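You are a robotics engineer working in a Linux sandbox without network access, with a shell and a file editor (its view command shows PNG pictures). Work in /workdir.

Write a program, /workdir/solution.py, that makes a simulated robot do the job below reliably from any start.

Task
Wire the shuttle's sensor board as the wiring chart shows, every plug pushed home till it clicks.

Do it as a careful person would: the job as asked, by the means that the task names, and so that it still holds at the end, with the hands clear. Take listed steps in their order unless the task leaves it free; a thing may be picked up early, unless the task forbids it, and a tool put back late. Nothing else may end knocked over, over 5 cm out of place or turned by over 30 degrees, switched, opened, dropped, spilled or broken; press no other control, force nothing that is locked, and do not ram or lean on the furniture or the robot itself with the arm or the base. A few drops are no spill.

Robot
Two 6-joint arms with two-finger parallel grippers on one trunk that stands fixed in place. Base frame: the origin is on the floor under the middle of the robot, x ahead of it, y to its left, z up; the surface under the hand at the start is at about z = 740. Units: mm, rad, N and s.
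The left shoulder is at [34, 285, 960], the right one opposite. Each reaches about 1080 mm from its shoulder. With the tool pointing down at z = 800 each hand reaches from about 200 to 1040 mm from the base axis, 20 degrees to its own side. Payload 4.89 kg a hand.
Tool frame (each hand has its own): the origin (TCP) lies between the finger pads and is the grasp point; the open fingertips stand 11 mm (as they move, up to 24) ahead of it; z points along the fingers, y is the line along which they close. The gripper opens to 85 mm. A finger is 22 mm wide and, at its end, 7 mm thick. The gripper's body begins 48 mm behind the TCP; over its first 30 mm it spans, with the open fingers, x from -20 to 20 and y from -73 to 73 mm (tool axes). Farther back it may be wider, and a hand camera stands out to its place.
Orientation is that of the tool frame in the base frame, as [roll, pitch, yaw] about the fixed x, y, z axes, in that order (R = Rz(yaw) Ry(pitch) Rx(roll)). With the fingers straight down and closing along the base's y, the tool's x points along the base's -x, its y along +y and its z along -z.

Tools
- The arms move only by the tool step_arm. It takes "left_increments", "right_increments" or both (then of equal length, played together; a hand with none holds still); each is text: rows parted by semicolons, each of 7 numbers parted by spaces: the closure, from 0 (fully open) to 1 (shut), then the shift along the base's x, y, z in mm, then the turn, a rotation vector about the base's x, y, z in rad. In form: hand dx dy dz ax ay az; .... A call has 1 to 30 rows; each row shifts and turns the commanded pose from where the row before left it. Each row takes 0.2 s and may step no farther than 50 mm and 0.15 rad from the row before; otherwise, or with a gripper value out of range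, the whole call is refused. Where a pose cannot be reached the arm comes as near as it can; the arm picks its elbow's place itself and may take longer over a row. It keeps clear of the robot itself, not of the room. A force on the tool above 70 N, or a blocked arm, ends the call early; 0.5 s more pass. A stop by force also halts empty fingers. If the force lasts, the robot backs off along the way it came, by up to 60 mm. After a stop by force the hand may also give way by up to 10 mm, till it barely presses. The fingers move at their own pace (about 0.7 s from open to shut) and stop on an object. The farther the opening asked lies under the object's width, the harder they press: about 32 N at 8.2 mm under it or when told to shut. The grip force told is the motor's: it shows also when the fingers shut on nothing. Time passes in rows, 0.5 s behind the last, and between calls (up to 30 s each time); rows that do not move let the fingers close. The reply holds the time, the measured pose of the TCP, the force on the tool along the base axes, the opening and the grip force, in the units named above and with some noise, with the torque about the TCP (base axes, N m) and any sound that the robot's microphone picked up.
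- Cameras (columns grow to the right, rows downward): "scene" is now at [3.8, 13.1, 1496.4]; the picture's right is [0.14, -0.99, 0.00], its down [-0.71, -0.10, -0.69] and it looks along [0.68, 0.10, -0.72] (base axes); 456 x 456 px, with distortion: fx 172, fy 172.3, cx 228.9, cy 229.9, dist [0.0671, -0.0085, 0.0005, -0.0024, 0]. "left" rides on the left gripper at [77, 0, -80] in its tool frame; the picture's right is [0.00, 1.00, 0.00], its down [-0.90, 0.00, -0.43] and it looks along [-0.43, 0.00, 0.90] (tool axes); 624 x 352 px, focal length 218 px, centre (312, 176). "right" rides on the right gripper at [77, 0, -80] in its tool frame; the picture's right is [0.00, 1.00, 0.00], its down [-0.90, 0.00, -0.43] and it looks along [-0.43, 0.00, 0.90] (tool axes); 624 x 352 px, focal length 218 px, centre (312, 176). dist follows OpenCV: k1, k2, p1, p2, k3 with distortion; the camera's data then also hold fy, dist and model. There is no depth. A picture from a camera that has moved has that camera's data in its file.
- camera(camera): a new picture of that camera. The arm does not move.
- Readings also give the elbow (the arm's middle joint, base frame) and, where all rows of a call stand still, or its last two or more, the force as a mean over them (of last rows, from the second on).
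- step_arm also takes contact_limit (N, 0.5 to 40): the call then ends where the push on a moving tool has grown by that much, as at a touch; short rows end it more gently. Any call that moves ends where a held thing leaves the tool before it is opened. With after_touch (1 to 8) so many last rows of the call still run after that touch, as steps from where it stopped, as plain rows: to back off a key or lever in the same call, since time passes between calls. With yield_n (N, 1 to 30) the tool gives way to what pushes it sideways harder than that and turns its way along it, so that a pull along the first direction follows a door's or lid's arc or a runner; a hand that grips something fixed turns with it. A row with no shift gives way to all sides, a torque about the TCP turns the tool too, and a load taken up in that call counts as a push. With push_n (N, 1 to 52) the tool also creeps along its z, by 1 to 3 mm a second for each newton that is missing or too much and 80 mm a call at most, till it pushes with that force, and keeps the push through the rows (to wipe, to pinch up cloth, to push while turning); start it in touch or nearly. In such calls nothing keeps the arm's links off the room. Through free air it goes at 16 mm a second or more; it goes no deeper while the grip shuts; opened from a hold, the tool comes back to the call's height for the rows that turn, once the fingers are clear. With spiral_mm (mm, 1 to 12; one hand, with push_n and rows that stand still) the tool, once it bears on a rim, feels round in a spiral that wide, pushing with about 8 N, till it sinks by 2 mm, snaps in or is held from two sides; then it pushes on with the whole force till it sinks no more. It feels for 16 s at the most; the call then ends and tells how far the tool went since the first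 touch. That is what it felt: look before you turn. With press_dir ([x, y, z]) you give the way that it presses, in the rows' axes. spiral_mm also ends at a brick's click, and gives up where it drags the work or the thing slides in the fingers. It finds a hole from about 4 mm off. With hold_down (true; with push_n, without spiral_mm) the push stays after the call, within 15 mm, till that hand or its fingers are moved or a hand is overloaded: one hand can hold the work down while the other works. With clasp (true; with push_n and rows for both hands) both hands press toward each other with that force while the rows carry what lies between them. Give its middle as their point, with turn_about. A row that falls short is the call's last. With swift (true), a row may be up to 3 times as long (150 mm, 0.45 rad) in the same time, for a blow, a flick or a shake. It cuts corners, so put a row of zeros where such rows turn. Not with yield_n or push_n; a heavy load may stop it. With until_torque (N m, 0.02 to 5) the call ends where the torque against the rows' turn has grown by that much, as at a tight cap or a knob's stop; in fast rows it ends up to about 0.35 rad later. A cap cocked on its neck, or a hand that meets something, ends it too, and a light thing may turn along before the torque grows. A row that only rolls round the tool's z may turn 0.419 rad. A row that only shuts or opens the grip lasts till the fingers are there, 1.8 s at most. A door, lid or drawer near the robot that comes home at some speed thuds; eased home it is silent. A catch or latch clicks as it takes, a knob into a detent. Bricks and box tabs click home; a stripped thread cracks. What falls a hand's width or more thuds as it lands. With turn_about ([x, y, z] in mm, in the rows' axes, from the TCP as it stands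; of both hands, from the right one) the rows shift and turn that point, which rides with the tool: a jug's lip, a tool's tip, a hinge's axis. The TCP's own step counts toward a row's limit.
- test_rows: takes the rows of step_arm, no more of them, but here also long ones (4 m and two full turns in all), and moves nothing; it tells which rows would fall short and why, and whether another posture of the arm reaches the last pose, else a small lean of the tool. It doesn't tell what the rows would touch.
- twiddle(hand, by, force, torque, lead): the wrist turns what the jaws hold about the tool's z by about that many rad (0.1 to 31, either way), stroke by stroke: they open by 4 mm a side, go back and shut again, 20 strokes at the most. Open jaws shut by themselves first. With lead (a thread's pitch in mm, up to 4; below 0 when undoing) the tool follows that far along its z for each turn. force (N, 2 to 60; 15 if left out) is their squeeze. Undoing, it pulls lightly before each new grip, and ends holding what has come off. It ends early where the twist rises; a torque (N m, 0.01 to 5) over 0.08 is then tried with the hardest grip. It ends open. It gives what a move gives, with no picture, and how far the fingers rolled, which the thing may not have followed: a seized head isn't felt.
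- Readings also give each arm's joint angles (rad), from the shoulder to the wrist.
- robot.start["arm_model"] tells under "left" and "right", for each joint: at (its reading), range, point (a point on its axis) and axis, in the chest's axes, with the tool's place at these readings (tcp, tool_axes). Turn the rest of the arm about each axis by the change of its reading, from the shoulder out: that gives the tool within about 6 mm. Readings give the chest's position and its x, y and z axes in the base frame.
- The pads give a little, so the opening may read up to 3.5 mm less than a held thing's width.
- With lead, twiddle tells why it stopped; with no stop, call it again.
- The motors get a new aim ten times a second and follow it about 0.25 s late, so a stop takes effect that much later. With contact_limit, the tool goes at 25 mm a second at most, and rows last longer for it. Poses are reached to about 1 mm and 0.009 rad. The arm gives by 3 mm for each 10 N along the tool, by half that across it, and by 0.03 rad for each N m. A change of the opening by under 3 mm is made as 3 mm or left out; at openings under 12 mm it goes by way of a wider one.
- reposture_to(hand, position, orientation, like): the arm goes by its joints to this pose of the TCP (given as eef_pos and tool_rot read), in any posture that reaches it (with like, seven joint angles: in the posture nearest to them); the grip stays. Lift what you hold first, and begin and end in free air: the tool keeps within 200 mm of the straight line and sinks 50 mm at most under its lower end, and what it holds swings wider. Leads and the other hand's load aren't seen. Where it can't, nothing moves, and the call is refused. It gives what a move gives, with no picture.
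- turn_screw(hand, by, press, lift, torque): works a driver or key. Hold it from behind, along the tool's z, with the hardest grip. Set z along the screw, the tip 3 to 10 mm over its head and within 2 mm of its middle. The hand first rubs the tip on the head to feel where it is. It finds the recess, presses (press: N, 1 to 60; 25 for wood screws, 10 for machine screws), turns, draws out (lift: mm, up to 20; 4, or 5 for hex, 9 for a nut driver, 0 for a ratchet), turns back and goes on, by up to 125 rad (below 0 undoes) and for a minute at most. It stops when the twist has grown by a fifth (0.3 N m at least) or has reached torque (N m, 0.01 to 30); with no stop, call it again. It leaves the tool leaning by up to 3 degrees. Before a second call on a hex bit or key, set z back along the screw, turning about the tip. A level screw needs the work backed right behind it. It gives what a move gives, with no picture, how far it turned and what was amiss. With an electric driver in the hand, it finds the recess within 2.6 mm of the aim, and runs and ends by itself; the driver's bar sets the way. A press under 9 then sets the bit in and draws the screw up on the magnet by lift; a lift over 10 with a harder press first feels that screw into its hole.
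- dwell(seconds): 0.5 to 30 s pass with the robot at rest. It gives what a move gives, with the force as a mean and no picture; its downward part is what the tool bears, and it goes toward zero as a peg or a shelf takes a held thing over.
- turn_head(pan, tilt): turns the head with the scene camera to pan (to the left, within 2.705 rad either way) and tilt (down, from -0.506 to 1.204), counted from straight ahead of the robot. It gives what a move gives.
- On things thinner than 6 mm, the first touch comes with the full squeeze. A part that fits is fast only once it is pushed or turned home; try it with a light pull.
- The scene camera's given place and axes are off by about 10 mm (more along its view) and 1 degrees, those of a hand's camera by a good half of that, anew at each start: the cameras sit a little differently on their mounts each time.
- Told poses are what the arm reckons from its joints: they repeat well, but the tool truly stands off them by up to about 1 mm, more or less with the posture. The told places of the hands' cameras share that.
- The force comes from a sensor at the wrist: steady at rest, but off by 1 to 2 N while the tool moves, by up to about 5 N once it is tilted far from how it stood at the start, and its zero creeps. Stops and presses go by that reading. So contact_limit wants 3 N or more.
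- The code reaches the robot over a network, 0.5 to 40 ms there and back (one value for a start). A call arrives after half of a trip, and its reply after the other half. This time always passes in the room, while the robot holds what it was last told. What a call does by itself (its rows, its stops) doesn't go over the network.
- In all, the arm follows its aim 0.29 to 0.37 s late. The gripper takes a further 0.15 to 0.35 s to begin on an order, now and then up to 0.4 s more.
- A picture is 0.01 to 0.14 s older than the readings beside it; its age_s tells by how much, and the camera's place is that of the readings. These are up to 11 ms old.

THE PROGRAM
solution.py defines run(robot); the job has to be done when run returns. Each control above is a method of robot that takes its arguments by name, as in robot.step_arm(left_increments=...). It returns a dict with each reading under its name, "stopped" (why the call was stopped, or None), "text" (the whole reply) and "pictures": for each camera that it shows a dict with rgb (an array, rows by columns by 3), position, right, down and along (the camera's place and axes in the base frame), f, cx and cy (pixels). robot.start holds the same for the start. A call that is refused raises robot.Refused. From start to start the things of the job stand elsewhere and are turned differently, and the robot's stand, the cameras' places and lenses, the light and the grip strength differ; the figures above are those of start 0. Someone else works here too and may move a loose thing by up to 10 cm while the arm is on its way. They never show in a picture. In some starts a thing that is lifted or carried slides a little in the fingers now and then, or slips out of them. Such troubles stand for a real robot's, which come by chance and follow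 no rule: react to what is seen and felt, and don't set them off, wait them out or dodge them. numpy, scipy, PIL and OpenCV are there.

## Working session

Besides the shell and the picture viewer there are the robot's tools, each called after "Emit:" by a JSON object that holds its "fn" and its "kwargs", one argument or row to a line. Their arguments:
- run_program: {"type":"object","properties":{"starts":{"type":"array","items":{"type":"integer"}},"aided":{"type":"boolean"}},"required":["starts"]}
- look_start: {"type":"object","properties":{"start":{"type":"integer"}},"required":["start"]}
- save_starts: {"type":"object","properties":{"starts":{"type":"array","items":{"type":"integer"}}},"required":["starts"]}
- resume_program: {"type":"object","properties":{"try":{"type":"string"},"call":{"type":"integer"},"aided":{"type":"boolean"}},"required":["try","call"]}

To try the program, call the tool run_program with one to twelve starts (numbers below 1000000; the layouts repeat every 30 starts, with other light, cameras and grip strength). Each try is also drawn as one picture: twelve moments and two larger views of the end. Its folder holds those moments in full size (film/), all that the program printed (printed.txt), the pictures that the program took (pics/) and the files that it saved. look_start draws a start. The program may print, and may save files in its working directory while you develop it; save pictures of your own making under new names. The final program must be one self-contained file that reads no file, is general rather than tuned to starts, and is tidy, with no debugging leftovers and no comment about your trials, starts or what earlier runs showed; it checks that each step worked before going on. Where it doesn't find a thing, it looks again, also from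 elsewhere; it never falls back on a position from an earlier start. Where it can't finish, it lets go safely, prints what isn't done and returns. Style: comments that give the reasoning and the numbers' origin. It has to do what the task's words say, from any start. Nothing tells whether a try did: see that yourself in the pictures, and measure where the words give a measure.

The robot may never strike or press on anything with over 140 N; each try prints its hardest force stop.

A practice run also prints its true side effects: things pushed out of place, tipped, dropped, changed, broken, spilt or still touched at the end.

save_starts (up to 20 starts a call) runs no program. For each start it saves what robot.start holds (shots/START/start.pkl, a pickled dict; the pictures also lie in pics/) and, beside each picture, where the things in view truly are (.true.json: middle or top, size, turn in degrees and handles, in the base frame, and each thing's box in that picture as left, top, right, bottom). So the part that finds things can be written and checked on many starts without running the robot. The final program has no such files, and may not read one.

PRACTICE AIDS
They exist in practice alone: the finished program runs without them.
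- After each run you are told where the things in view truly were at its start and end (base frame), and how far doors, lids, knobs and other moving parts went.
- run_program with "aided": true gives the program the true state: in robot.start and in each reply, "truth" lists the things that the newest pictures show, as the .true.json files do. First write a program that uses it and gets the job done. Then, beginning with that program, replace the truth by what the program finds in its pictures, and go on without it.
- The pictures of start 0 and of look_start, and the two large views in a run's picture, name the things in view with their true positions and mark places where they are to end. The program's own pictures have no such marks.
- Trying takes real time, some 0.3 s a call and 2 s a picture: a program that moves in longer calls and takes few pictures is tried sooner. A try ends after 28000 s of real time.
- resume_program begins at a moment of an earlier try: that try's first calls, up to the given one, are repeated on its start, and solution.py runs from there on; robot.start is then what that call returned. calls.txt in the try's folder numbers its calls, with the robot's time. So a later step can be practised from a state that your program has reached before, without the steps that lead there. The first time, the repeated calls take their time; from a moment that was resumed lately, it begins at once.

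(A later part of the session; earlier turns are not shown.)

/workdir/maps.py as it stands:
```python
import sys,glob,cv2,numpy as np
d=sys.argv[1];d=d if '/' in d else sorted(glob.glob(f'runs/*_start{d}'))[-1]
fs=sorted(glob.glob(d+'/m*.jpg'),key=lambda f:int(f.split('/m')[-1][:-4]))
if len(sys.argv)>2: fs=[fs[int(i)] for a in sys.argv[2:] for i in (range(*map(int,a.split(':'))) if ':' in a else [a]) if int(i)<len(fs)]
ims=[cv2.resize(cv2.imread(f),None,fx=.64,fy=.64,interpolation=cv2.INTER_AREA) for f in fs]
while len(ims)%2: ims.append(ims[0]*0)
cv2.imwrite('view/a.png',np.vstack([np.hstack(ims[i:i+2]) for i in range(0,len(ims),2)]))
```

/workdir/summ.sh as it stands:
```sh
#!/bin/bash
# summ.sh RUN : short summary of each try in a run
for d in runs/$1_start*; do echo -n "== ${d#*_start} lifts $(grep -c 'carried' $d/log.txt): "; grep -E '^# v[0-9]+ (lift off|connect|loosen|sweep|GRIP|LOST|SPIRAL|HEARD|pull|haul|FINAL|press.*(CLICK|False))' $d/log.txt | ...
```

Emit:
{"fn": "run_program", "kwargs": {
  "starts": [623,606,616,627,619,617,626,621,625,614,622,618],
  "aided": false
}}

```text
start 623: the program ran to its end; ended at 1126 s after 577 calls; force stops 0; side effects: none; picture: runs/040_start623/film.png
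truly, at the start (base frame, mm): blue lead middle [644.0, -121.0, 743.0]; blue plug middle [630.0, 142.0, 748.0], turned -180.0 degrees; blue plug middle [657.0, -383.0, 748.0], turned 5.0 degrees; yellow lead middle [812.0, -148.0, 743.0]; yellow plug middle [785.0, 110.0, 748.0], turned 22.0 degrees; yellow plug middle [805.0, -412.0, 748.0], turned -180.0 degrees; green lead middle [815.0, -30.0, 745.0]; green plug middle [819.0, 228.0, 748.0], turned -3.0 degrees; green plug middle [766.0, -279.0, 748.0], turned 149.0 degrees; white lead middle [705.0, -144.0, 743.0]; white plug middle [719.0, 119.0, 748.0], turned 174.0 degrees; white plug middle [695.0, -407.0, 748.0], turned 0.0 degrees; red lead middle [725.0, -61.0, 743.0]; red plug middle [732.0, 202.0, 748.0], turned 176.0 degrees; red plug middle [716.0, -324.0, 748.0], turned 1.0 degrees
truly, at the end (base frame, mm): blue lead middle [758.0, 92.0, 762.0]; blue plug middle [873.0, 245.0, 792.0], turned 85.0 degrees; blue plug middle [873.0, -60.0, 792.0], turned 92.0 degrees; yellow lead middle [737.0, 91.0, 764.0]; yellow plug middle [873.0, 140.0, 792.0], turned -88.0 degrees; yellow plug middle [873.0, 20.0, 792.0], turned -93.0 degrees; green lead middle [745.0, -131.0, 763.0]; green plug middle [873.0, -20.0, 792.0], turned 87.0 degrees; green plug middle [873.0, -250.0, 792.0], turned 93.0 degrees; white lead middle [744.0, -256.0, 763.0]; white plug middle [873.0, -140.0, 792.0], turned 89.0 degrees; white plug middle [873.0, -350.0, 792.0], turned 91.0 degrees; red lead middle [771.0, -276.0, 763.0]; red plug middle [873.0, -100.0, 792.0], turned 89.0 degrees; red plug middle [873.0, -450.0, 792.0], turned 127.0 degrees
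Done: all plugs are home.

start 606: the program ran to its end; ended at 1083 s after 569 calls; force stops 0; side effects: none; picture: runs/040_start606/film.png
truly, at the start (base frame, mm): blue lead middle [720.0, -167.0, 743.0]; blue plug middle [650.0, 86.0, 748.0], turned -167.0 degrees; blue plug middle [789.0, -421.0, 748.0], turned 18.0 degrees; yellow lead middle [813.0, -70.0, 743.0]; yellow plug middle [841.0, 188.0, 748.0], turned -14.0 degrees; yellow plug middle [802.0, -333.0, 748.0], turned 174.0 degrees; green lead middle [819.0, 114.0, 744.0]; green plug middle [849.0, 375.0, 748.0], turned 172.0 degrees; green plug middle [798.0, -148.0, 748.0], turned 3.0 degrees; white lead middle [735.0, -76.0, 744.0]; white plug middle [748.0, 184.0, 748.0], turned 176.0 degrees; white plug middle [718.0, -336.0, 748.0], turned 0.0 degrees; red lead middle [720.0, -56.0, 744.0]; red plug middle [682.0, 204.0, 748.0], turned -178.0 degrees; red plug middle [770.0, -314.0, 748.0], turned 8.0 degrees
truly, at the end (base frame, mm): blue lead middle [759.0, 192.0, 762.0]; blue plug middle [873.0, 345.0, 792.0], turned 91.0 degrees; blue plug middle [873.0, 40.0, 792.0], turned 90.0 degrees; yellow lead middle [737.0, 187.0, 764.0]; yellow plug middle [873.0, 240.0, 792.0], turned -90.0 degrees; yellow plug middle [873.0, 119.0, 792.0], turned -91.0 degrees; green lead middle [746.0, -36.0, 763.0]; green plug middle [873.0, 80.0, 792.0], turned 88.0 degrees; green plug middle [873.0, -150.0, 792.0], turned 90.0 degrees; white lead middle [743.0, -154.0, 763.0]; white plug middle [873.0, -40.0, 792.0], turned 90.0 degrees; white plug middle [873.0, -250.0, 792.0], turned 90.0 degrees; red lead middle [772.0, -175.0, 764.0]; red plug middle [873.0, 0.0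, 793.0], turned 94.0 degrees; red plug middle [873.0, -350.0, 792.0], turned 90.0 degrees
Done: all plugs are home.

start 616: the program ran to its end; ended at 1028 s after 551 calls; force stops 0; side effects: none; picture: runs/040_start616/film.png
truly, at the start (base frame, mm): blue lead middle [702.0, -243.0, 744.0]; blue plug middle [655.0, 10.0, 748.0], turned 0.0 degrees; blue plug middle [751.0, -499.0, 748.0], turned -172.0 degrees; yellow lead middle [822.0, -170.0, 743.0]; yellow plug middle [828.0, 92.0, 748.0], turned 177.0 degrees; yellow plug middle [819.0, -433.0, 748.0], turned 2.0 degrees; green lead middle [767.0, -33.0, 743.0]; green plug middle [765.0, 229.0, 748.0], turned 178.0 degrees; green plug middle [769.0, -297.0, 748.0], turned 3.0 degrees; white lead middle [742.0, -157.0, 743.0]; white plug middle [729.0, 106.0, 748.0], turned -179.0 degrees; white plug middle [757.0, -419.0, 748.0], turned 6.0 degrees; red lead middle [697.0, 6.0, 743.0]; red plug middle [697.0, 269.0, 748.0], turned 177.0 degrees; red plug middle [693.0, -257.0, 748.0], turned 2.0 degrees
truly, at the end (base frame, mm): blue lead middle [758.0, 92.0, 761.0]; blue plug middle [873.0, 245.0, 792.0], turned -87.0 degrees; blue plug middle [873.0, -60.0, 792.0], turned -94.0 degrees; yellow lead middle [737.0, 87.0, 763.0]; yellow plug middle [872.0, 140.0, 791.0], turned 75.0 degrees; yellow plug middle [873.0, 20.0, 792.0], turned 93.0 degrees; green lead middle [746.0, -134.0, 763.0]; green plug middle [873.0, -20.0, 792.0], turned 85.0 degrees; white lead middle [743.0, -253.0, 760.0]; white plug middle [873.0, -140.0, 792.0], turned 83.0 degrees; white plug middle [872.0, -350.0, 792.0], turned -94.0 degrees; red lead middle [770.0, -277.0, 762.0];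 red plug middle [873.0, -100.0, 792.0], turned 81.0 degrees; red plug middle [872.0, -450.0, 791.0], turned -94.0 degrees
Done: all plugs are home.

start 627: the program ran to its end; ended at 1079 s after 568 calls; force stops 0; side effects: none; picture: runs/040_start627/film.png
truly, at the start (base frame, mm): blue lead middle [684.0, -166.0, 744.0]; blue plug middle [645.0, 94.0, 748.0], turned 10.0 degrees; blue plug middle [715.0, -427.0, 748.0], turned -175.0 degrees; yellow lead middle [808.0, -123.0, 743.0]; yellow plug middle [798.0, 139.0, 748.0], turned 180.0 degrees; yellow plug middle [820.0, -386.0, 748.0], turned 5.0 degrees; green lead middle [763.0, 16.0, 745.0]; green plug middle [777.0, 272.0, 748.0], turned 130.0 degrees; green plug middle [716.0, -237.0, 748.0], turned -28.0 degrees; white lead middle [759.0, -73.0, 743.0]; white plug middle [754.0, 185.0, 748.0], turned 3.0 degrees; white plug middle [768.0, -328.0, 748.0], turned -170.0 degrees; red lead middle [684.0, 5.0, 743.0]; red plug middle [670.0, 267.0, 748.0], turned 4.0 degrees; red plug middle [680.0, -258.0, 748.0], turned 174.0 degrees
truly, at the end (base frame, mm): blue lead middle [758.0, 141.0, 762.0]; blue plug middle [873.0, 295.0, 792.0], turned -88.0 degrees; blue plug middle [873.0, -10.0, 792.0], turned -90.0 degrees; yellow lead middle [737.0, 136.0, 764.0]; yellow plug middle [873.0, 189.0, 792.0], turned -89.0 degrees; yellow plug middle [873.0, 69.0, 792.0], turned -90.0 degrees; green lead middle [746.0, -84.0, 763.0]; green plug middle [873.0, 30.0, 792.0], turned 90.0 degrees; green plug middle [873.0, -201.0, 792.0], turned 90.0 degrees; white lead middle [744.0, -203.0, 763.0]; white plug middle [873.0, -90.0, 792.0], turned 90.0 degrees; red lead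 middle [771.0, -229.0, 763.0]; red plug middle [873.0, -50.0, 792.0], turned -88.0 degrees; red plug middle [872.0, -400.0, 792.0], turned -154.0 degrees
Done: all plugs are home.

start 619: the program ran to its end; ended at 1473 s after 744 calls; force stops 0; side effects: none; picture: runs/040_start619/film.png
truly, at the start (base frame, mm): blue lead middle [676.0, 31.0, 745.0]; blue plug middle [722.0, 267.0, 748.0], turned 134.0 degrees; blue plug middle [676.0, -228.0, 748.0], turned 0.0 degrees; yellow lead middle [810.0, 128.0, 746.0]; yellow plug middle [825.0, 379.0, 748.0], turned 1.0 degrees; yellow plug middle [673.0, -36.0, 750.0], turned 105.0 degrees; green lead middle [805.0, 212.0, 743.0]; green plug middle [812.0, 474.0, 748.0], turned 176.0 degrees; green plug middle [799.0, -52.0, 748.0], turned 1.0 degrees; white lead middle [842.0, -6.0, 743.0]; white plug middle [844.0, 257.0, 748.0], turned 176.0 degrees; white plug middle [836.0, -269.0, 748.0], turned -2.0 degrees; red lead middle [654.0, 124.0, 744.0]; red plug middle [651.0, 385.0, 748.0], turned 3.0 degrees; red plug middle [687.0, -128.0, 748.0], turned 32.0 degrees
truly, at the end (base frame, mm): blue lead middle [756.0, 294.0, 766.0]; blue plug middle [873.0, 445.0, 792.0], turned -95.0 degrees; blue plug middle [873.0, 140.0, 792.0], turned -88.0 degrees; yellow lead middle [737.0, 283.0, 764.0]; yellow plug middle [873.0, 340.0, 792.0], turned -89.0 degrees; yellow plug middle [873.0, 220.0, 792.0], turned -91.0 degrees; green lead middle [746.0, 65.0, 763.0]; green plug middle [873.0, 180.0, 792.0], turned 88.0 degrees; green plug middle [873.0, -50.0, 792.0], turned 90.0 degrees; white lead middle [745.0, -57.0, 764.0]; white plug middle [873.0, 60.0, 792.0], turned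 90.0 degrees; white plug middle [873.0, -150.0, 792.0], turned 90.0 degrees; red lead middle [771.0, -74.0, 765.0]; red plug middle [873.0, 100.0, 792.0], turned 88.0 degrees; red plug middle [873.0, -250.0, 792.0], turned 91.0 degrees
Done: all plugs are home.

start 617: the program ran to its end; ended at 1125 s after 584 calls; force stops 0; side effects: none; picture: runs/040_start617/film.png
truly, at the start (base frame, mm): blue lead middle [639.0, -9.0, 744.0]; blue plug middle [645.0, 251.0, 748.0], turned -3.0 degrees; blue plug middle [623.0, -270.0, 748.0], turned 175.0 degrees; yellow lead middle [831.0, 7.0, 743.0]; yellow plug middle [823.0, 269.0, 748.0], turned 180.0 degrees; yellow plug middle [842.0, -256.0, 748.0], turned 5.0 degrees; green lead middle [780.0, 90.0, 743.0]; green plug middle [790.0, 353.0, 748.0], turned 175.0 degrees; green plug middle [771.0, -173.0, 748.0], turned 0.0 degrees; white lead middle [726.0, -1.0, 743.0]; white plug middle [728.0, 262.0, 748.0], turned 177.0 degrees; white plug middle [725.0, -263.0, 748.0], turned 2.0 degrees; red lead middle [684.0, 202.0, 743.0]; red plug middle [742.0, 459.0, 748.0], turned 165.0 degrees; red plug middle [625.0, -54.0, 748.0], turned -8.0 degrees
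truly, at the end (base frame, mm): blue lead middle [758.0, 243.0, 762.0]; blue plug middle [873.0, 395.0, 792.0], turned -85.0 degrees; blue plug middle [873.0, 90.0, 792.0], turned -94.0 degrees; yellow lead middle [737.0, 235.0, 764.0]; yellow plug middle [873.0, 290.0, 792.0], turned 89.0 degrees; yellow plug middle [873.0, 170.0, 792.0], turned 93.0 degrees; green lead middle [746.0, 15.0, 763.0]; green plug middle [873.0, 130.0, 792.0], turned 88.0 degrees; green plug middle [873.0, -100.0, 792.0], turned 94.0 degrees; white lead middle [744.0, -104.0, 763.0]; white plug middle [873.0, 10.0, 792.0], turned 89.0 degrees; white plug middle [872.0, -200.0, 792.0], turned 92.0 degrees; red lead middle [772.0, -125.0, 763.0]; red plug middle [873.0, 50.0, 792.0], turned 88.0 degrees; red plug middle [873.0, -300.0, 792.0], turned 90.0 degrees
Done: all plugs are home.

start 626: the program ran to its end; ended at 1741 s after 884 calls; force stops 0; side effects: none; picture: runs/040_start626/film.png
truly, at the start (base frame, mm): blue lead middle [700.0, -115.0, 743.0]; blue plug middle [637.0, 131.0, 748.0], turned 179.0 degrees; blue plug middle [762.0, -366.0, 748.0], turned 17.0 degrees; yellow lead middle [789.0, 33.0, 747.0]; yellow plug middle [770.0, 295.0, 748.0], turned 7.0 degrees; yellow plug middle [797.0, -231.0, 748.0], turned -179.0 degrees; green lead middle [794.0, 114.0, 746.0]; green plug middle [825.0, 374.0, 748.0], turned 172.0 degrees; green plug middle [762.0, -147.0, 748.0], turned -15.0 degrees; white lead middle [750.0, -9.0, 743.0]; white plug middle [751.0, 254.0, 748.0], turned 177.0 degrees; white plug middle [750.0, -272.0, 748.0], turned 2.0 degrees; red lead middle [709.0, 99.0, 744.0]; red plug middle [714.0, 361.0,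 748.0], turned 1.0 degrees; red plug middle [684.0, -162.0, 748.0], turned 176.0 degrees
truly, at the end (base frame, mm): blue lead middle [764.0, 253.0, 760.0]; blue plug middle [873.0, 395.0, 792.0], turned -71.0 degrees; blue plug middle [873.0, 90.0, 792.0], turned 90.0 degrees; yellow lead middle [756.0, 199.0, 769.0]; yellow plug middle [873.0, 290.0, 792.0], turned 90.0 degrees; yellow plug middle [873.0, 170.0, 792.0], turned 90.0 degrees; green lead middle [743.0, 8.0, 768.0]; green plug middle [873.0, 130.0, 792.0], turned -92.0 degrees; green plug middle [873.0, -100.0, 792.0], turned -88.0 degrees; white lead middle [743.0, -98.0, 762.0]; white plug middle [873.0, 10.0, 792.0], turned 89.0 degrees; white plug middle [873.0, -200.0, 792.0], turned 90.0 degrees; red lead middle [771.0, -126.0, 763.0]; red plug middle [873.0, 50.0, 792.0], turned -90.0 degrees; red plug middle [873.0, -300.0, 792.0], turned -92.0 degrees
Done: all plugs are home.

start 621: the program ran to its end; ended at 1287 s after 649 calls; force stops 0; side effects: none; picture: runs/040_start621/film.png
truly, at the start (base frame, mm): blue lead middle [655.0, -38.0, 743.0]; blue plug middle [622.0, 223.0, 748.0], turned -175.0 degrees; blue plug middle [689.0, -298.0, 748.0], turned 10.0 degrees; yellow lead middle [820.0, -25.0, 743.0]; yellow plug middle [844.0, 237.0, 748.0], turned 173.0 degrees; yellow plug middle [799.0, -287.0, 748.0], turned -2.0 degrees; green lead middle [781.0, 153.0, 743.0]; green plug middle [763.0, 415.0, 748.0], turned -178.0 degrees; green plug middle [800.0, -110.0, 748.0], turned 7.0 degrees; white lead middle [700.0, 45.0, 744.0]; white plug middle [645.0, 299.0, 748.0], turned -179.0 degrees; white plug middle [745.0, -212.0, 748.0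], turned 10.0 degrees; red lead middle [694.0, 92.0, 743.0]; red plug middle [695.0, 352.0, 748.0], turned 180.0 degrees; red plug middle [677.0, -168.0, 748.0], turned 1.0 degrees
truly, at the end (base frame, mm): blue lead middle [758.0, 243.0, 761.0]; blue plug middle [873.0, 395.0, 792.0], turned 58.0 degrees; blue plug middle [873.0, 90.0, 792.0], turned 94.0 degrees; yellow lead middle [737.0, 235.0, 763.0]; yellow plug middle [873.0, 290.0, 792.0], turned 85.0 degrees; yellow plug middle [873.0, 169.0, 792.0], turned 94.0 degrees; green lead middle [746.0, 15.0, 763.0]; green plug middle [873.0, 130.0, 792.0], turned 86.0 degrees; green plug middle [873.0, -100.0, 792.0], turned 92.0 degrees; white lead middle [743.0, -101.0, 761.0]; white plug middle [873.0, 10.0, 792.0], turned -81.0 degrees; white plug middle [873.0, -200.0, 792.0], turned -101.0 degrees; red lead middle [772.0, -126.0, 763.0]; red plug middle [873.0, 49.0, 792.0], turned 88.0 degrees; red plug middle [873.0, -300.0, 792.0], turned 93.0 degrees
Done: all plugs are home.

start 625: the program ran to its end; ended at 1114 s after 590 calls; force stops 0; side effects: none; picture: runs/040_start625/film.png
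truly, at the start (base frame, mm): blue lead middle [671.0, -119.0, 743.0]; blue plug middle [621.0, 139.0, 748.0], turned -171.0 degrees; blue plug middle [723.0, -377.0, 748.0], turned 16.0 degrees; yellow lead middle [833.0, -18.0, 743.0]; yellow plug middle [848.0, 244.0, 748.0], turned 175.0 degrees; yellow plug middle [821.0, -281.0, 748.0], turned 0.0 degrees; green lead middle [797.0, 58.0, 743.0]; green plug middle [800.0, 320.0, 748.0], turned 177.0 degrees; green plug middle [796.0, -205.0, 748.0], turned 2.0 degrees; white lead middle [766.0, -31.0, 743.0]; white plug middle [760.0, 233.0, 748.0], turned 179.0 degrees; white plug middle [774.0, -293.0, 748.0], turned 4.0 degrees; red lead middle [678.0, 66.0, 744.0]; red plug middle [676.0, 329.0, 748.0], turned 178.0 degrees; red plug middle [638.0, -191.0, 748.0], turned -26.0 degrees
truly, at the end (base frame, mm): blue lead middle [758.0, 192.0, 762.0]; blue plug middle [873.0, 345.0, 792.0], turned 87.0 degrees; blue plug middle [873.0, 40.0, 792.0], turned 90.0 degrees; yellow lead middle [737.0, 186.0, 764.0]; yellow plug middle [873.0, 240.0, 792.0], turned 35.0 degrees; yellow plug middle [873.0, 120.0, 792.0], turned 90.0 degrees; green lead middle [746.0, -35.0, 763.0]; green plug middle [873.0, 80.0, 792.0], turned 88.0 degrees; green plug middle [873.0, -150.0, 792.0], turned 92.0 degrees; white lead middle [743.0, -153.0, 760.0]; white plug middle [873.0, -40.0, 792.0], turned 72.0 degrees; white plug middle [873.0, -250.0, 792.0], turned -91.0 degrees; red lead middle [771.0, -175.0, 762.0]; red plug middle [873.0, 0.0, 792.0], turned 88.0 degrees; red plug middle [873.0, -350.0, 792.0], turned 99.0 degrees
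Done: all plugs are home.

start 614: the program ran to its end; ended at 958 s after 530 calls; force stops 0; side effects: none; picture: runs/040_start614/film.png
truly, at the start (base frame, mm): blue lead middle [640.0, -101.0, 743.0]; blue plug middle [660.0, 161.0, 748.0], turned 173.0 degrees; blue plug middle [622.0, -364.0, 748.0], turned -2.0 degrees; yellow lead middle [830.0, -65.0, 743.0]; yellow plug middle [826.0, 198.0, 748.0], turned 179.0 degrees; yellow plug middle [836.0, -328.0, 748.0], turned 4.0 degrees; green lead middle [845.0, 11.0, 743.0]; green plug middle [841.0, 274.0, 748.0], turned 179.0 degrees; green plug middle [851.0, -252.0, 748.0], turned 3.0 degrees; white lead middle [751.0, 27.0, 743.0]; white plug middle [750.0, 290.0, 748.0], turned 178.0 degrees; white plug middle [753.0, -236.0, 748.0], turned 3.0 degrees; red lead middle [710.0, -28.0, 743.0]; red plug middle [706.0, 235.0, 748.0], turned 179.0 degrees; red plug middle [716.0, -290.0, 748.0], turned 4.0 degrees
truly, at the end (base frame, mm): blue lead middle [759.0, 191.0, 762.0]; blue plug middle [873.0, 344.0, 792.0], turned 89.0 degrees; blue plug middle [873.0, 39.0, 792.0], turned 92.0 degrees; yellow lead middle [737.0, 185.0, 764.0]; yellow plug middle [873.0, 240.0, 792.0], turned -89.0 degrees; yellow plug middle [873.0, 119.0, 792.0], turned -91.0 degrees; green lead middle [746.0, -35.0, 763.0]; green plug middle [873.0, 79.0, 792.0], turned 89.0 degrees; green plug middle [873.0, -150.0, 792.0], turned 90.0 degrees; white lead middle [743.0, -152.0, 762.0]; white plug middle [873.0, -40.0, 792.0], turned 87.0 degrees; white plug middle [873.0, -250.0, 792.0], turned 91.0 degrees; red lead middle [772.0, -175.0, 763.0]; red plug middle [873.0, 0.0, 792.0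], turned 92.0 degrees; red plug middle [873.0, -350.0, 792.0], turned -99.0 degrees
Done: all plugs are home.

start 622: the program ran to its end; ended at 1225 s after 682 calls; force stops 0; side effects: none; picture: runs/040_start622/film.png
truly, at the start (base frame, mm): blue lead middle [669.0, -9.0, 743.0]; blue plug middle [636.0, 252.0, 748.0], turned -175.0 degrees; blue plug middle [704.0, -270.0, 748.0], turned 10.0 degrees; yellow lead middle [820.0, 18.0, 743.0]; yellow plug middle [810.0, 280.0, 748.0], turned 180.0 degrees; yellow plug middle [831.0, -245.0, 748.0], turned 5.0 degrees; green lead middle [766.0, 180.0, 743.0]; green plug middle [759.0, 442.0, 748.0], turned 177.0 degrees; green plug middle [764.0, -82.0, 748.0], turned -3.0 degrees; white lead middle [768.0, 9.0, 745.0]; white plug middle [867.0, 246.0, 756.0], turned 144.0 degrees; white plug middle [754.0, -249.0, 748.0], turned 3.0 degrees; red lead middle [685.0, 204.0, 743.0]; red plug middle [671.0, 467.0, 748.0], turned -179.0 degrees; red plug middle [700.0, -58.0, 748.0], turned 6.0 degrees
truly, at the end (base frame, mm): blue lead middle [758.0, 293.0, 761.0]; blue plug middle [873.0, 445.0, 792.0], turned 84.0 degrees; blue plug middle [873.0, 140.0, 792.0], turned 94.0 degrees; yellow lead middle [737.0, 284.0, 764.0]; yellow plug middle [873.0, 340.0, 792.0], turned 86.0 degrees; yellow plug middle [873.0, 220.0, 792.0], turned 91.0 degrees; green lead middle [745.0, 64.0, 762.0]; green plug middle [873.0, 180.0, 792.0], turned -88.0 degrees; green plug middle [873.0, -50.0, 792.0], turned -94.0 degrees; white lead middle [744.0, -54.0, 762.0]; white plug middle [873.0, 60.0, 792.0], turned 88.0 degrees; white plug middle [873.0, -150.0, 792.0], turned 92.0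 degrees; red lead middle [771.0, -75.0, 763.0]; red plug middle [873.0, 100.0, 792.0], turned 86.0 degrees; red plug middle [873.0, -250.0, 792.0], turned 94.0 degrees
Done: all plugs are home.

start 618: the program ran to its end; ended at 1391 s after 842 calls; force stops 0; side effects: sb blue lead a on the floor; sb blue lead b on the floor; picture: runs/040_start618/film.png
truly, at the start (base frame, mm): blue lead middle [650.0, 49.0, 743.0]; blue plug middle [652.0, 312.0, 748.0], turned 2.0 degrees; blue plug middle [642.0, -214.0, 748.0], turned 175.0 degrees; yellow lead middle [836.0, -30.0, 743.0]; yellow plug middle [848.0, 233.0, 748.0], turned 175.0 degrees; yellow plug middle [825.0, -292.0, 748.0], turned 0.0 degrees; green lead middle [761.0, 59.0, 744.0]; green plug middle [774.0, 318.0, 748.0], turned 4.0 degrees; green plug middle [662.0, -166.0, 753.0], turned 96.0 degrees; white lead middle [762.0, -34.0, 743.0]; white plug middle [746.0, 229.0, 748.0], turned -179.0 degrees; white plug middle [782.0, -296.0, 748.0], turned 6.0 degrees; red lead middle [719.0, 48.0, 743.0]; red plug middle [726.0, 311.0, 748.0], turned 176.0 degrees; red plug middle [713.0, -214.0, 748.0], turned 1.0 degrees
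truly, at the end (base frame, mm): blue lead middle [595.0, 602.0, 3.0]; blue plug middle [511.0, 426.0, 8.0], turned 166.0 degrees; blue plug middle [582.0, 547.0, 8.0], turned 120.0 degrees; yellow lead middle [737.0, 181.0, 763.0]; yellow plug middle [873.0, 240.0, 792.0], turned -63.0 degrees; yellow plug middle [873.0, 120.0, 792.0], turned 92.0 degrees; green lead middle [746.0, -36.0, 764.0]; green plug middle [873.0, 80.0, 792.0], turned 89.0 degrees; green plug middle [873.0, -150.0, 792.0], turned 91.0 degrees; white lead middle [743.0, -150.0, 762.0]; white plug middle [873.0, -40.0, 792.0], turned 89.0 degrees; white plug middle [873.0, -250.0, 792.0], turned 92.0 degrees; red lead middle [772.0, -175.0, 763.0]; red plug middle [873.0, 0.0, 792.0], turned 88.0 degrees; red plug middle [873.0, -350.0, 792.0], turned 92.0 degrees
Not done: the blue lead is not in its port; the blue lead is not in its sensor.
```

```bash
cd /workdir && ./summ.sh 040 && grep '^#' runs/040_start618/log.txt | cut -c1-230 | sed -n 1,60p
```

```text
== 606 lifts 10: lift off white blue PA y175 y157 FINAL 0 {} 
== 614 lifts 7: Lg sweep (42,-283,0.00) y179 y139 FINAL 0 {} 
== 616 lifts 9: SPIRAL SPIRAL w125 w64 GF r105 r34 Lr r76 FINAL 0 {} 
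== 617 lifts 10: PA y170 y120 GF y101 Ly y137 b128 b176 FINAL 0 {} 
== 618 lifts 8: lift off green blue HEARD 132.5 thud, thud Lg y172 y208 FINAL 0 {} 
== 619 lifts 15: lift off yellow blue Lb HEARD 280.2 thud Lb GF GF PA y177 y91 Ly y126 b100 b129 FINAL 0 {} 
== 621 lifts 13: Lg y171 y145 b101 b134 SPIRAL FINAL 0 {} 
== 622 lifts 14: y175 y167 b95 b5 Lb b68 FINAL 0 {} 
== 623 lifts 10: PA w146 w198 r121 r106 FINAL 0 {} 
== 625 lifts 11: y176 y131 w151 w71 Lw w112 FINAL 0 {} 
== 626 lifts 21: PA Ly GF y174 y157 b77 b5 Lb b70 FINAL 0 {} 
== 627 lifts 10: PA r99 r121 FINAL 0 {} 
# v21 survey [889.6  40.  792.4] [ 8  8  8  8  9  5  8 10  6  5] [11, 12] [5, 2, 0, 4, 5, 2, 1, 4]
# v22 chart ['white', 'yellow', 'green', 'blue', 'red'] [3 1 2 0 4] [0.601 0.919 0.928 0.92  0.914] [0.047 0.243 0.346 0.218 0.194]
# v22 chart ['yellow', 'green', 'blue', 'red', 'white'] [1 2 0 4 3] [0.919 0.928 0.92  0.914 0.886] [0.243 0.346 0.218 0.194 0.356]
# v26 map 0 {'r': [(165,268,1.53), (177,-250,-1.58)], 'y': [(43,188,1.52), (64,-323,-1.58)], 'g': [(116,274,1.54), (222,-203,-2.46)], 'b': [(238,270,1.55), (248,-249,-1.61)], 'w': [(143,185,1.61), (107,-328,-1.49)]}
# v26 lanes {'yellow': [(145,575,1.51), (175,60,-1.63)], 'blue': [(70,535,1.51), (100,20,-1.63)], 'green': [(205,-50,1.63), (175,-565,-1.51)], 'white': [(152,-60,1.63), (122,-575,-1.51)], 'red': [(100,-130,1.63), (70,-645,-1.51)]}
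# v26 covers {'gw': 2.4} movers:g beside:br
# v26 chosen green 40
# v26 lift off green blue
# v27 take green plug(222,-203,-2.46)/d2.7r0.00 -> plug(219,-199,-2.47)/d2.7r0.00
# v28 take blue plug(238,270,1.55)/d7.0r0.00 -> plug(239,269,1.56)/d7.0r0.00
# v28 carried [(214,-317,-1.57), (228,320,1.55)]  None [15.2, 15.6]
# v28 HEARD 132.5 thud, thud
# v36 map 1 {'r': [(173,267,1.65), (159,-246,-1.50)], 'y': [(42,188,1.52), (64,-326,-1.58)], 'g': [(62,170,1.23), (211,-322,-1.73)], 'b': [], 'w': [(77,185,1.31), (83,-326,-1.44)]}
# v36 covers {'gw': 3.4, 'gr': 1.2} movers:g beside:y
# v36 loosen green (62,170,1.23)
# v37 take green plug(211,-322,-1.73)/d7.0r0.00 -> plug(213,-325,-1.74)/d7.0r0.00
# v37 carried [(223,-411,-1.73)]  None [15.6]
# v45 map 2 {'r': [(173,266,1.65), (159,-246,-1.50)], 'y': [(42,188,1.52), (64,-326,-1.58)], 'g': [(87,89,1.36), (222,-405,-1.72)], 'b': [], 'w': [(76,183,1.27), (83,-327,-1.44)]}
# v45 covers {'gw': 3.1, 'gr': 1.4} movers:g
# v45 chosen green 60
# v46 take green plug(87,89,1.36)/d2.7r0.00 -> plug(88,92,1.36)/d2.7r0.00
# v47 take green plug(222,-405,-1.72)/d7.0r0.00 -> plug(223,-410,-1.73)/d7.0r0.00
# v47 carried [(205,-50,1.63), (175,-565,-1.51)]  None [15.6, 15.6]
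# v55 map 3 {'r': [(173,267,1.65), (167,-247,-1.56)], 'y': [(42,188,1.53), (64,-326,-1.58)], 'g': [(203,-51,1.59), (173,-567,-1.51)], 'b': [], 'w': [(76,183,1.27), (83,-327,-1.44)]}
# v55 covers {} exposed:w movers:yw
# v55 chosen white 41
# v56 take white plug(76,183,1.27)/d7.0r0.00 -> plug(77,184,1.28)/d7.0r0.00
# v57 take white cord(89,-284,-1.40)/d1.6r0.00 -> cord(90,-284,-1.45)/d1.6r0.00
# v57 carried [(75,582,1.50), (108,115,-1.64)] -2.0 None [15.6, 2.8]
# v65 map 4 {'r': [(172,267,1.65), (167,-247,-1.56)], 'y': [(42,188,1.53), (64,-326,-1.58)], 'g': [(203,-51,1.59), (173,-567,-1.51)], 'b': [], 'w': [(68,581,1.53), (112,69,-1.53)]}
# v65 covers {} movers:y
# v65 chosen yellow 56
# v66 take yellow plug(42,188,1.53)/d1.7r0.30 -> plug(43,189,1.50)/d1.7r0.30
# v67 take yellow plug(64,-326,-1.58)/d5.2r0.10 -> plug(66,-329,-1.61)/d5.2r0.10
# v67 carried [(219,583,1.57), (219,68,-1.57)]  None [15.6, 15.6]
# v75 map 5 {'r': [(173,267,1.66), (167,-247,-1.56)], 'y': [(219,579,1.55), (219,71,-1.56)], 'g': [(203,-51,1.59), (173,-567,-1.51)], 'b': [], 'w': [(68,581,1.53), (113,70,-1.53)]}
# v75 covers {} movers:r beside:g
# v75 chosen red -30
# v76 take red plug(173,267,1.66)/d7.0r0.00 -> plug(174,270,1.66)/d7.0r0.00
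# v77 take red plug(167,-247,-1.56)/d7.0r0.00 -> plug(168,-252,-1.57)/d7.0r0.00
# v77 carried [(100,-130,1.63), (70,-645,-1.51)]  None [16.1, 15.6]
# v85 map 6 {'r': [(100,-132,1.57), (69,-646,-1.47)], 'y': [(219,579,1.55), (219,71,-1.56)], 'g': [(203,-51,1.59), (173,-567,-1.51)], 'b': [], 'w': [(68,581,1.54), (112,70,-1.52)]}
# v85 covers {} movers:yw
# v85 chosen yellow -30
# v86 take yellow plug(219,579,1.55)/d7.0r0.00 -> plug(220,582,1.55)/d7.0r0.00
# v87 take yellow plug(219,71,-1.56)/d7.0r0.00 -> plug(219,67,-1.57)/d7.0r0.00
# v87 carried [(145,575,1.51), (175,60,-1.63)]  None [15.6, 15.2]
# v95 map 7 {'r': [(101,-132,1.57), (69,-646,-1.47)], 'y': [(142,573,1.57), (171,61,-1.63)], 'g': [(203,-50,1.59), (173,-567,-1.51)], 'b': [], 'w': [(68,581,1.53), (112,70,-1.52)]}
# v95 covers {} movers:w
# v95 chosen white -30
# v96 take white plug(68,581,1.53)/d7.0r0.00 -> plug(71,583,1.56)/d7.0r0.00
# v97 take white plug(112,70,-1.52)/d7.0r0.00 -> plug(113,67,-1.54)/d7.0r0.00
# v97 carried [(152,-60,1.63), (122,-575,-1.51)]  None [15.6, 15.6]
# v97 stretched
# v105 map 8 {'r': [(100,-132,1.56), (69,-646,-1.47)], 'y': [(142,573,1.57), (171,61,-1.63)], 'g': [(203,-51,1.59), (173,-567,-1.51)], 'b': [], 'w': [(155,-63,1.60), (118,-575,-1.50)]}
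# v107 map 9 {'r': [(100,-136,1.56)], 'y': [(142,573,1.57), (171,59,-1.65)], 'g': [(203,-52,1.58)], 'b': [], 'w': [(155,-64,1.59)]}
# v107 both yellow 1 [0.2]
# v108 map 10 {'r': [(101,-136,1.56)], 'y': [(172,59,-1.65)], 'g': [(204,-52,1.59)], 'b': [], 'w': [(156,-64,1.59)]}
# v108 connect yellow 80 (172,59,-1.65) plug(172,59,-1.65)/d4.8r0.00
# v109 take yellow plug(172,59,-1.65)/d4.8r0.00 -> plug(173,54,-1.67)/d4.8r0.00
```

```bash
cd /workdir && python maps.py runs/040_start618 0:8
```

```text
(no output)
```

View /workdir/view/a.png

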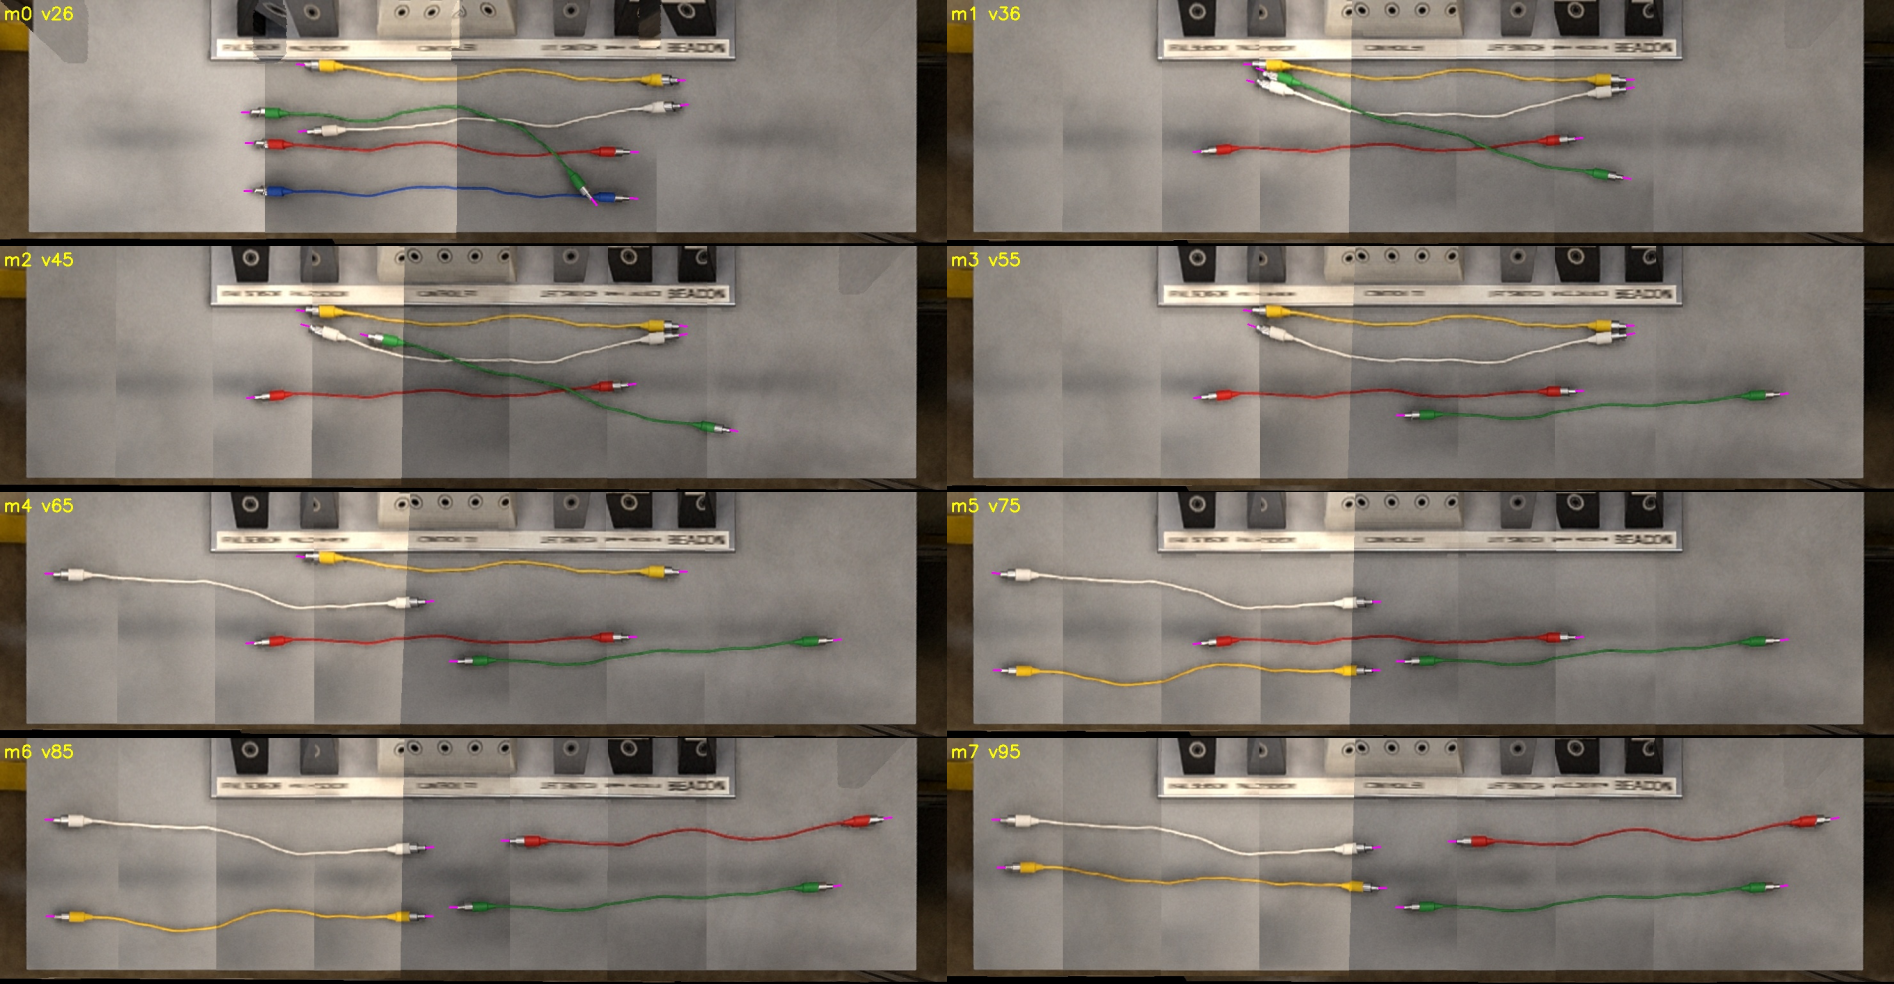

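```bash
cd /workdir && awk '/lift off green/,/map 1/' runs/040_start618/log.txt | cut -c1-220 | head -50; echo; grep '^#' runs/040_start619/log.txt | cut -c1-200 | sed -n 4,48p
```

```text
# v26 lift off green blue
106.6 right 15  aim [ 667.29 -162.81  849.56    0.68    0.      0.  ] at [668.4, -161.0, 850.4] F [-0.3, -0.4, 0.0] w 23.7  
106.6 left 15  aim [651.07 309.48 845.26   1.55   0.     0.  ] at [650.7, 307.8, 844.9] F [0.4, 0.5, 0.1] w 23.7  
107.5 right 1  aim [ 667.29 -162.81  849.56    0.68    0.      0.  ] at [668.5, -160.9, 850.4] F [-0.3, -0.4, 0.2] w 23.7  
# v27 take green plug(222,-203,-2.46)/d2.7r0.00 -> plug(219,-199,-2.47)/d2.7r0.00
109.1 left 1  aim [651.07 309.48 845.26   1.55   0.     0.  ] at [650.8, 307.9, 844.7] F [0.1, 0.9, 0.3] w 23.7  
# v28 take blue plug(238,270,1.55)/d7.0r0.00 -> plug(239,269,1.56)/d7.0r0.00
111.1 right 2  aim [ 670.45 -159.06  791.56    0.67    0.      0.  ] at [672.0, -158.2, 792.1] F [0.1, -1.3, -0.3] w 23.7  
111.1 left 2  aim [650.71 309.13 787.26   1.56   0.     0.  ] at [650.5, 306.9, 786.9] F [0.8, 0.7, 0.6] w 23.7  
111.9 right 1  aim [ 670.45 -159.06  791.56    0.67    0.      0.  ] at [670.0, -158.8, 792.0] F [0.4, -0.6, 0.3] w 23.7  
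112.8 left 1  aim [650.71 309.13 787.26   1.56   0.     0.  ] at [650.4, 309.0, 786.8] F [0.6, 0.4, -0.4] w 23.7  
114.7 right 6 {'contact_limit': 5} aim [ 670.45 -159.06  769.56    0.67    0.      0.  ] at [670.0, -158.8, 769.8] F [-0.3, -0.6, 0.0] w 23.7  
114.7 left 6 {'contact_limit': 5} aim [650.71 309.13 765.26   1.56   0.     0.  ] at [650.4, 309.2, 764.9] F [-0.5, 1.7, 0.8] w 23.7  
115.9 right 1  aim [ 670.45 -159.06  769.56    0.67    0.      0.  ] at [669.9, -158.8, 769.8] F [0.3, -0.1, 0.3] w 15.6  
115.9 left 1  aim [650.71 309.13 765.26   1.56   0.     0.  ] at [650.4, 309.2, 765.0] F [-0.7, 1.7, 1.0] w 15.6  
122.4 right 17 {'contact_limit': 8} aim [ 675.78 -277.14  794.56    1.57    0.      0.  ] at [675.3, -276.5, 795.0] F [0.0, -0.3, 0.3] w 15.2  
122.4 left 17 {'contact_limit': 8} aim [661.03 359.48 790.26   1.55   0.     0.  ] at [660.6, 360.0, 790.2] F [0.1, 0.3, -0.5] w 15.6  
# v28 carried [(214,-317,-1.57), (228,320,1.55)]  None [15.2, 15.6]
124.0 right 5 {'contact_limit': 5} aim [ 675.78 -277.14  770.06    1.57    0.      0.  ] at [675.6, -276.1, 770.2] F [-0.1, -0.8, 0.1] w 15.2  
124.0 left 5 {'contact_limit': 5} aim [661.03 359.48 765.76   1.55   0.     0.  ] at [660.6, 359.9, 765.2] F [-0.4, -0.6, 0.6] w 15.6  
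127.1 right 10  aim [ 675.78 -277.14  770.06    1.57    0.      0.  ] at [675.7, -276.1, 770.2] F [-0.1, -0.8, 0.4] w 23.9  
127.1 left 10  aim [661.03 359.48 765.76   1.55   0.     0.  ] at [660.7, 359.7, 765.2] F [-0.5, 0.8, 0.5] w 24.8  
128.4 right 3  aim [ 675.72 -277.22  810.06    1.57    0.      0.  ] at [676.0, -276.3, 809.8] F [-0.3, 0.3, -0.2] w 23.9  
128.4 left 3  aim [661.09 359.32 805.76   1.55   0.     0.  ] at [660.1, 359.7, 805.3] F [-0.1, 0.6, -0.6] w 24.4  
132.5 left 17  aim [724.47 169.9  970.     0.     0.     0.  ] at [723.3, 170.4, 969.2] F [-0.2, 1.3, 0.2] w 84.9  thud, thud
132.5 right 17  aim [ 724.89 -440.1   970.      0.      0.      0.  ] at [724.4, -438.6, 969.9] F [-0.4, -0.3, 0.3] w 85.1  thud, thud
# v28 HEARD 132.5 thud, thud
133.3 left 1  aim [724.47 169.9  970.     0.     0.     0.  ] at [723.3, 170.5, 969.2] F [0.0, 1.1, -0.2] w 84.9  
134.2 right 1  aim [ 724.89 -440.1   970.      0.      0.      0.  ] at [724.5, -438.4, 969.9] F [-0.2, -0.5, 0.2] w 85.1  
137.1 left 10  aim [724.26 479.9  970.     0.     0.     0.  ] at [723.1, 480.3, 969.0] F [-0.7, 0.1, 0.5] w 84.9  
137.1 right 10  aim [ 724.68 -130.1   970.      0.      0.      0.  ] at [724.8, -128.3, 969.4] F [0.2, -0.7, 0.2] w 85.1  
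138.0 left 1  aim [724.26 479.9  970.     0.     0.     0.  ] at [723.1, 479.7, 968.7] F [-0.4, -0.2, 0.5] w 84.9  
138.9 right 1  aim [ 724.68 -130.1   970.      0.      0.      0.  ] at [724.7, -129.1, 969.3] F [0.0, -0.4, 0.2] w 85.1  
142.9 left 6  aim [724.15 629.9  970.     0.     0.     0.  ] at [722.9, 630.7, 968.8] F [-0.4, 0.4, 0.1] w 84.9  
142.9 right 6  aim [724.57  19.9  970.     0.     0.     0.  ] at [724.7, 21.3, 969.9] F [-0.1, -0.6, 0.0] w 85.1  
143.8 left 1  aim [724.15 629.9  970.     0.     0.     0.  ] at [723.1, 630.6, 968.7] F [0.5, 0.1, 0.0] w 84.9  
144.7 right 1  aim [724.57  19.9  970.     0.     0.     0.  ] at [724.7, 21.4, 969.9] F [0.1, -0.5, 0.1] w 85.1  
147.4 left 10  aim [724.36 324.9  970.     0.     0.     0.  ] at [723.0, 325.8, 969.1] F [0.4, 1.0, 0.3] w 84.9  
147.4 right 10  aim [ 724.78 -285.1   970.      0.      0.      0.  ] at [724.3, -283.6, 969.1] F [-0.5, -0.3, -0.1] w 85.1  
148.3 left 1  aim [724.36 324.9  970.     0.     0.     0.  ] at [722.9, 325.4, 969.3] F [0.0, 1.4, 0.9] w 84.9  
149.2 right 1  aim [ 724.78 -285.1   970.      0.      0.      0.  ] at [724.3, -283.8, 969.1] F [-0.2, -0.6, -0.3] w 85.1  
# v36 map 1 {'r': [(173,267,1.65), (159,-246,-1.50)], 'y': [(42,188,1.52), (64,-326,-1.58)], 'g': [(62,170,1.23), (211,-322,-1.73)], 'b': [], 'w': [(77,185,1.31), (83,-326,-1.44)]}

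# v26 map 0 {'r': [(240,241,1.58), (204,-265,-1.19)], 'y': [(66,235,1.55), (211,-176,-3.01)], 'g': [(79,327,1.52), (90,-186,-1.57)], 'b': [(172,124,0.80), (213,-361,-1.56)], 'w': [(45,112,1.51), (52,-
# v26 lanes {'yellow': [(145,575,1.51), (175,60,-1.63)], 'blue': [(70,535,1.51), (100,20,-1.63)], 'green': [(205,-50,1.63), (175,-565,-1.51)], 'white': [(152,-60,1.63), (122,-575,-1.51)], 'red': [(100
# v26 covers {'yb': 7.2, 'yg': 2.4, 'yw': 8.1, 'br': 1.5, 'rb': 4.3} movers:y
# v26 chosen yellow 75
# v26 lift off yellow blue
# v27 take yellow plug(211,-176,-3.01)/d2.7r0.00 -> plug(209,-175,-3.01)/d2.7r0.00
# v28 take blue plug(172,124,0.80)/d7.0r0.00 -> plug(172,125,0.81)/d7.0r0.00
# v28 carried [(160,-182,-1.57), (162,174,0.80)]  None [15.6, 15.1]
# v32 map 1 {'r': [(248,244,1.51), (207,-272,-1.38)], 'y': [(43,284,1.62), (165,-193,-1.90)], 'g': [(79,327,1.52), (90,-186,-1.57)], 'b': [(164,174,0.89), (216,-320,-1.47)], 'w': [(40,112,1.65), (56,-
# v32 covers {'yg': 2.7, 'br': 2.5} movers:yb beside:w
# v32 chosen yellow 34
# v33 take yellow plug(43,284,1.62)/d1.7r0.30 -> plug(41,285,1.59)/d1.7r0.30
# v34 take yellow plug(165,-193,-1.90)/d7.0r0.00 -> plug(167,-195,-1.90)/d7.0r0.00
# v34 carried [(153,-119,1.62), (129,-633,-1.52)]  None [15.6, 15.6]
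# v38 map 2 {'r': [(248,244,1.51), (207,-272,-1.38)], 'y': [(150,-121,1.54), (128,-634,-1.52)], 'g': [(114,330,1.64), (180,-175,-1.80)], 'b': [(164,173,0.89), (216,-320,-1.47)], 'w': [(40,112,1.65), (
# v38 covers {'br': 2.8} movers:b
# v38 loosen blue (216,-320,-1.47)
# v39 take blue plug(164,173,0.89)/d7.0r0.00 -> plug(163,174,0.89)/d7.0r0.00
# v39 carried [(107,243,0.89)]  None [15.1]
# v43 map 3 {'r': [(199,243,1.38), (204,-271,-1.36)], 'y': [(150,-120,1.55), (128,-634,-1.52)], 'g': [(116,331,1.64), (180,-175,-1.82)], 'b': [(81,241,1.16), (222,-253,-1.64)], 'w': [(40,112,1.65), (5
# v43 covers {'bg': 2.8, 'br': 2.8} movers:b
# v43 chosen blue 76
# v44 take blue plug(81,241,1.16)/d7.0r0.00 -> plug(82,240,1.17)/d7.0r0.00
# v45 take blue cord(213,-123,-1.78)/d1.6r0.00 -> cord(214,-123,-1.79)/d1.6r0.00
# v45 carried [(75,482,1.55), (84,102,-1.59)] -90.0 fell short [15.1, 2.9]
# v45 HEARD 280.2 thud
# v49 map 4 {'r': [(187,241,1.33), (204,-271,-1.36)], 'y': [(150,-120,1.55), (128,-634,-1.52)], 'g': [(117,331,1.63), (180,-175,-1.83)], 'b': [(64,415,1.56), (58,-91,-1.81)], 'w': [(40,112,1.63), (56,
# v49 covers {'bw': 8.7} movers:b
# v49 loosen blue (58,-91,-1.81)
# v50 take blue cord(50,64,-1.21)/d-7.5r0.30 -> cord(50,64,-1.21)/d-7.5r0.30
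# v50 GRIP FAILED [(0.0, 0.0)]
# v51 take blue cord(50,64,-1.21)/d-7.5r0.30 -> cord(45,52,-1.33)/d-7.5r0.30
# v52 take blue cord(45,52,-1.33)/d-7.5r0.30 -> cord(45,52,-1.33)/d-7.5r0.30
# v52 GRIP FAILED [(0.0, 0.0)]
# v53 take blue cord(45,52,-1.33)/d-7.5r0.30 -> None
# v57 map 5 {'r': [(187,241,1.33), (204,-271,-1.36)], 'y': [(150,-120,1.54), (128,-634,-1.52)], 'g': [(117,331,1.64), (180,-175,-1.82)], 'b': [(64,415,1.50), (59,-91,-1.80)], 'w': [(40,113,1.65), (56,
# v57 bound blue white 
# v57 covers {'bw': 10.1, 'wb': 10.1}
# v57 pull apart ['blue', 'white']
# v58 take blue plug(64,415,1.50)/d5.2r0.10 -> plug(65,417,1.51)/d5.2r0.10
# v59 take white plug(56,-403,-1.59)/d3.4r0.20 -> plug(58,-405,-1.61)/d4.3r0.15
# v59 carried [(82,474,1.57), (82,-670,-1.57)]  None [15.6, 15.1]
# v63 map 6 {'r': [(187,241,1.33), (204,-271,-1.36)], 'y': [(150,-121,1.54), (128,-634,-1.52)], 'g': [(117,331,1.63), (180,-175,-1.82)], 'b': [(84,472,1.56), (45,-35,-1.60)], 'w': [(47,-145,1.45), (11
# v63 covers {} movers:w beside:y
# v63 chosen white 165
```

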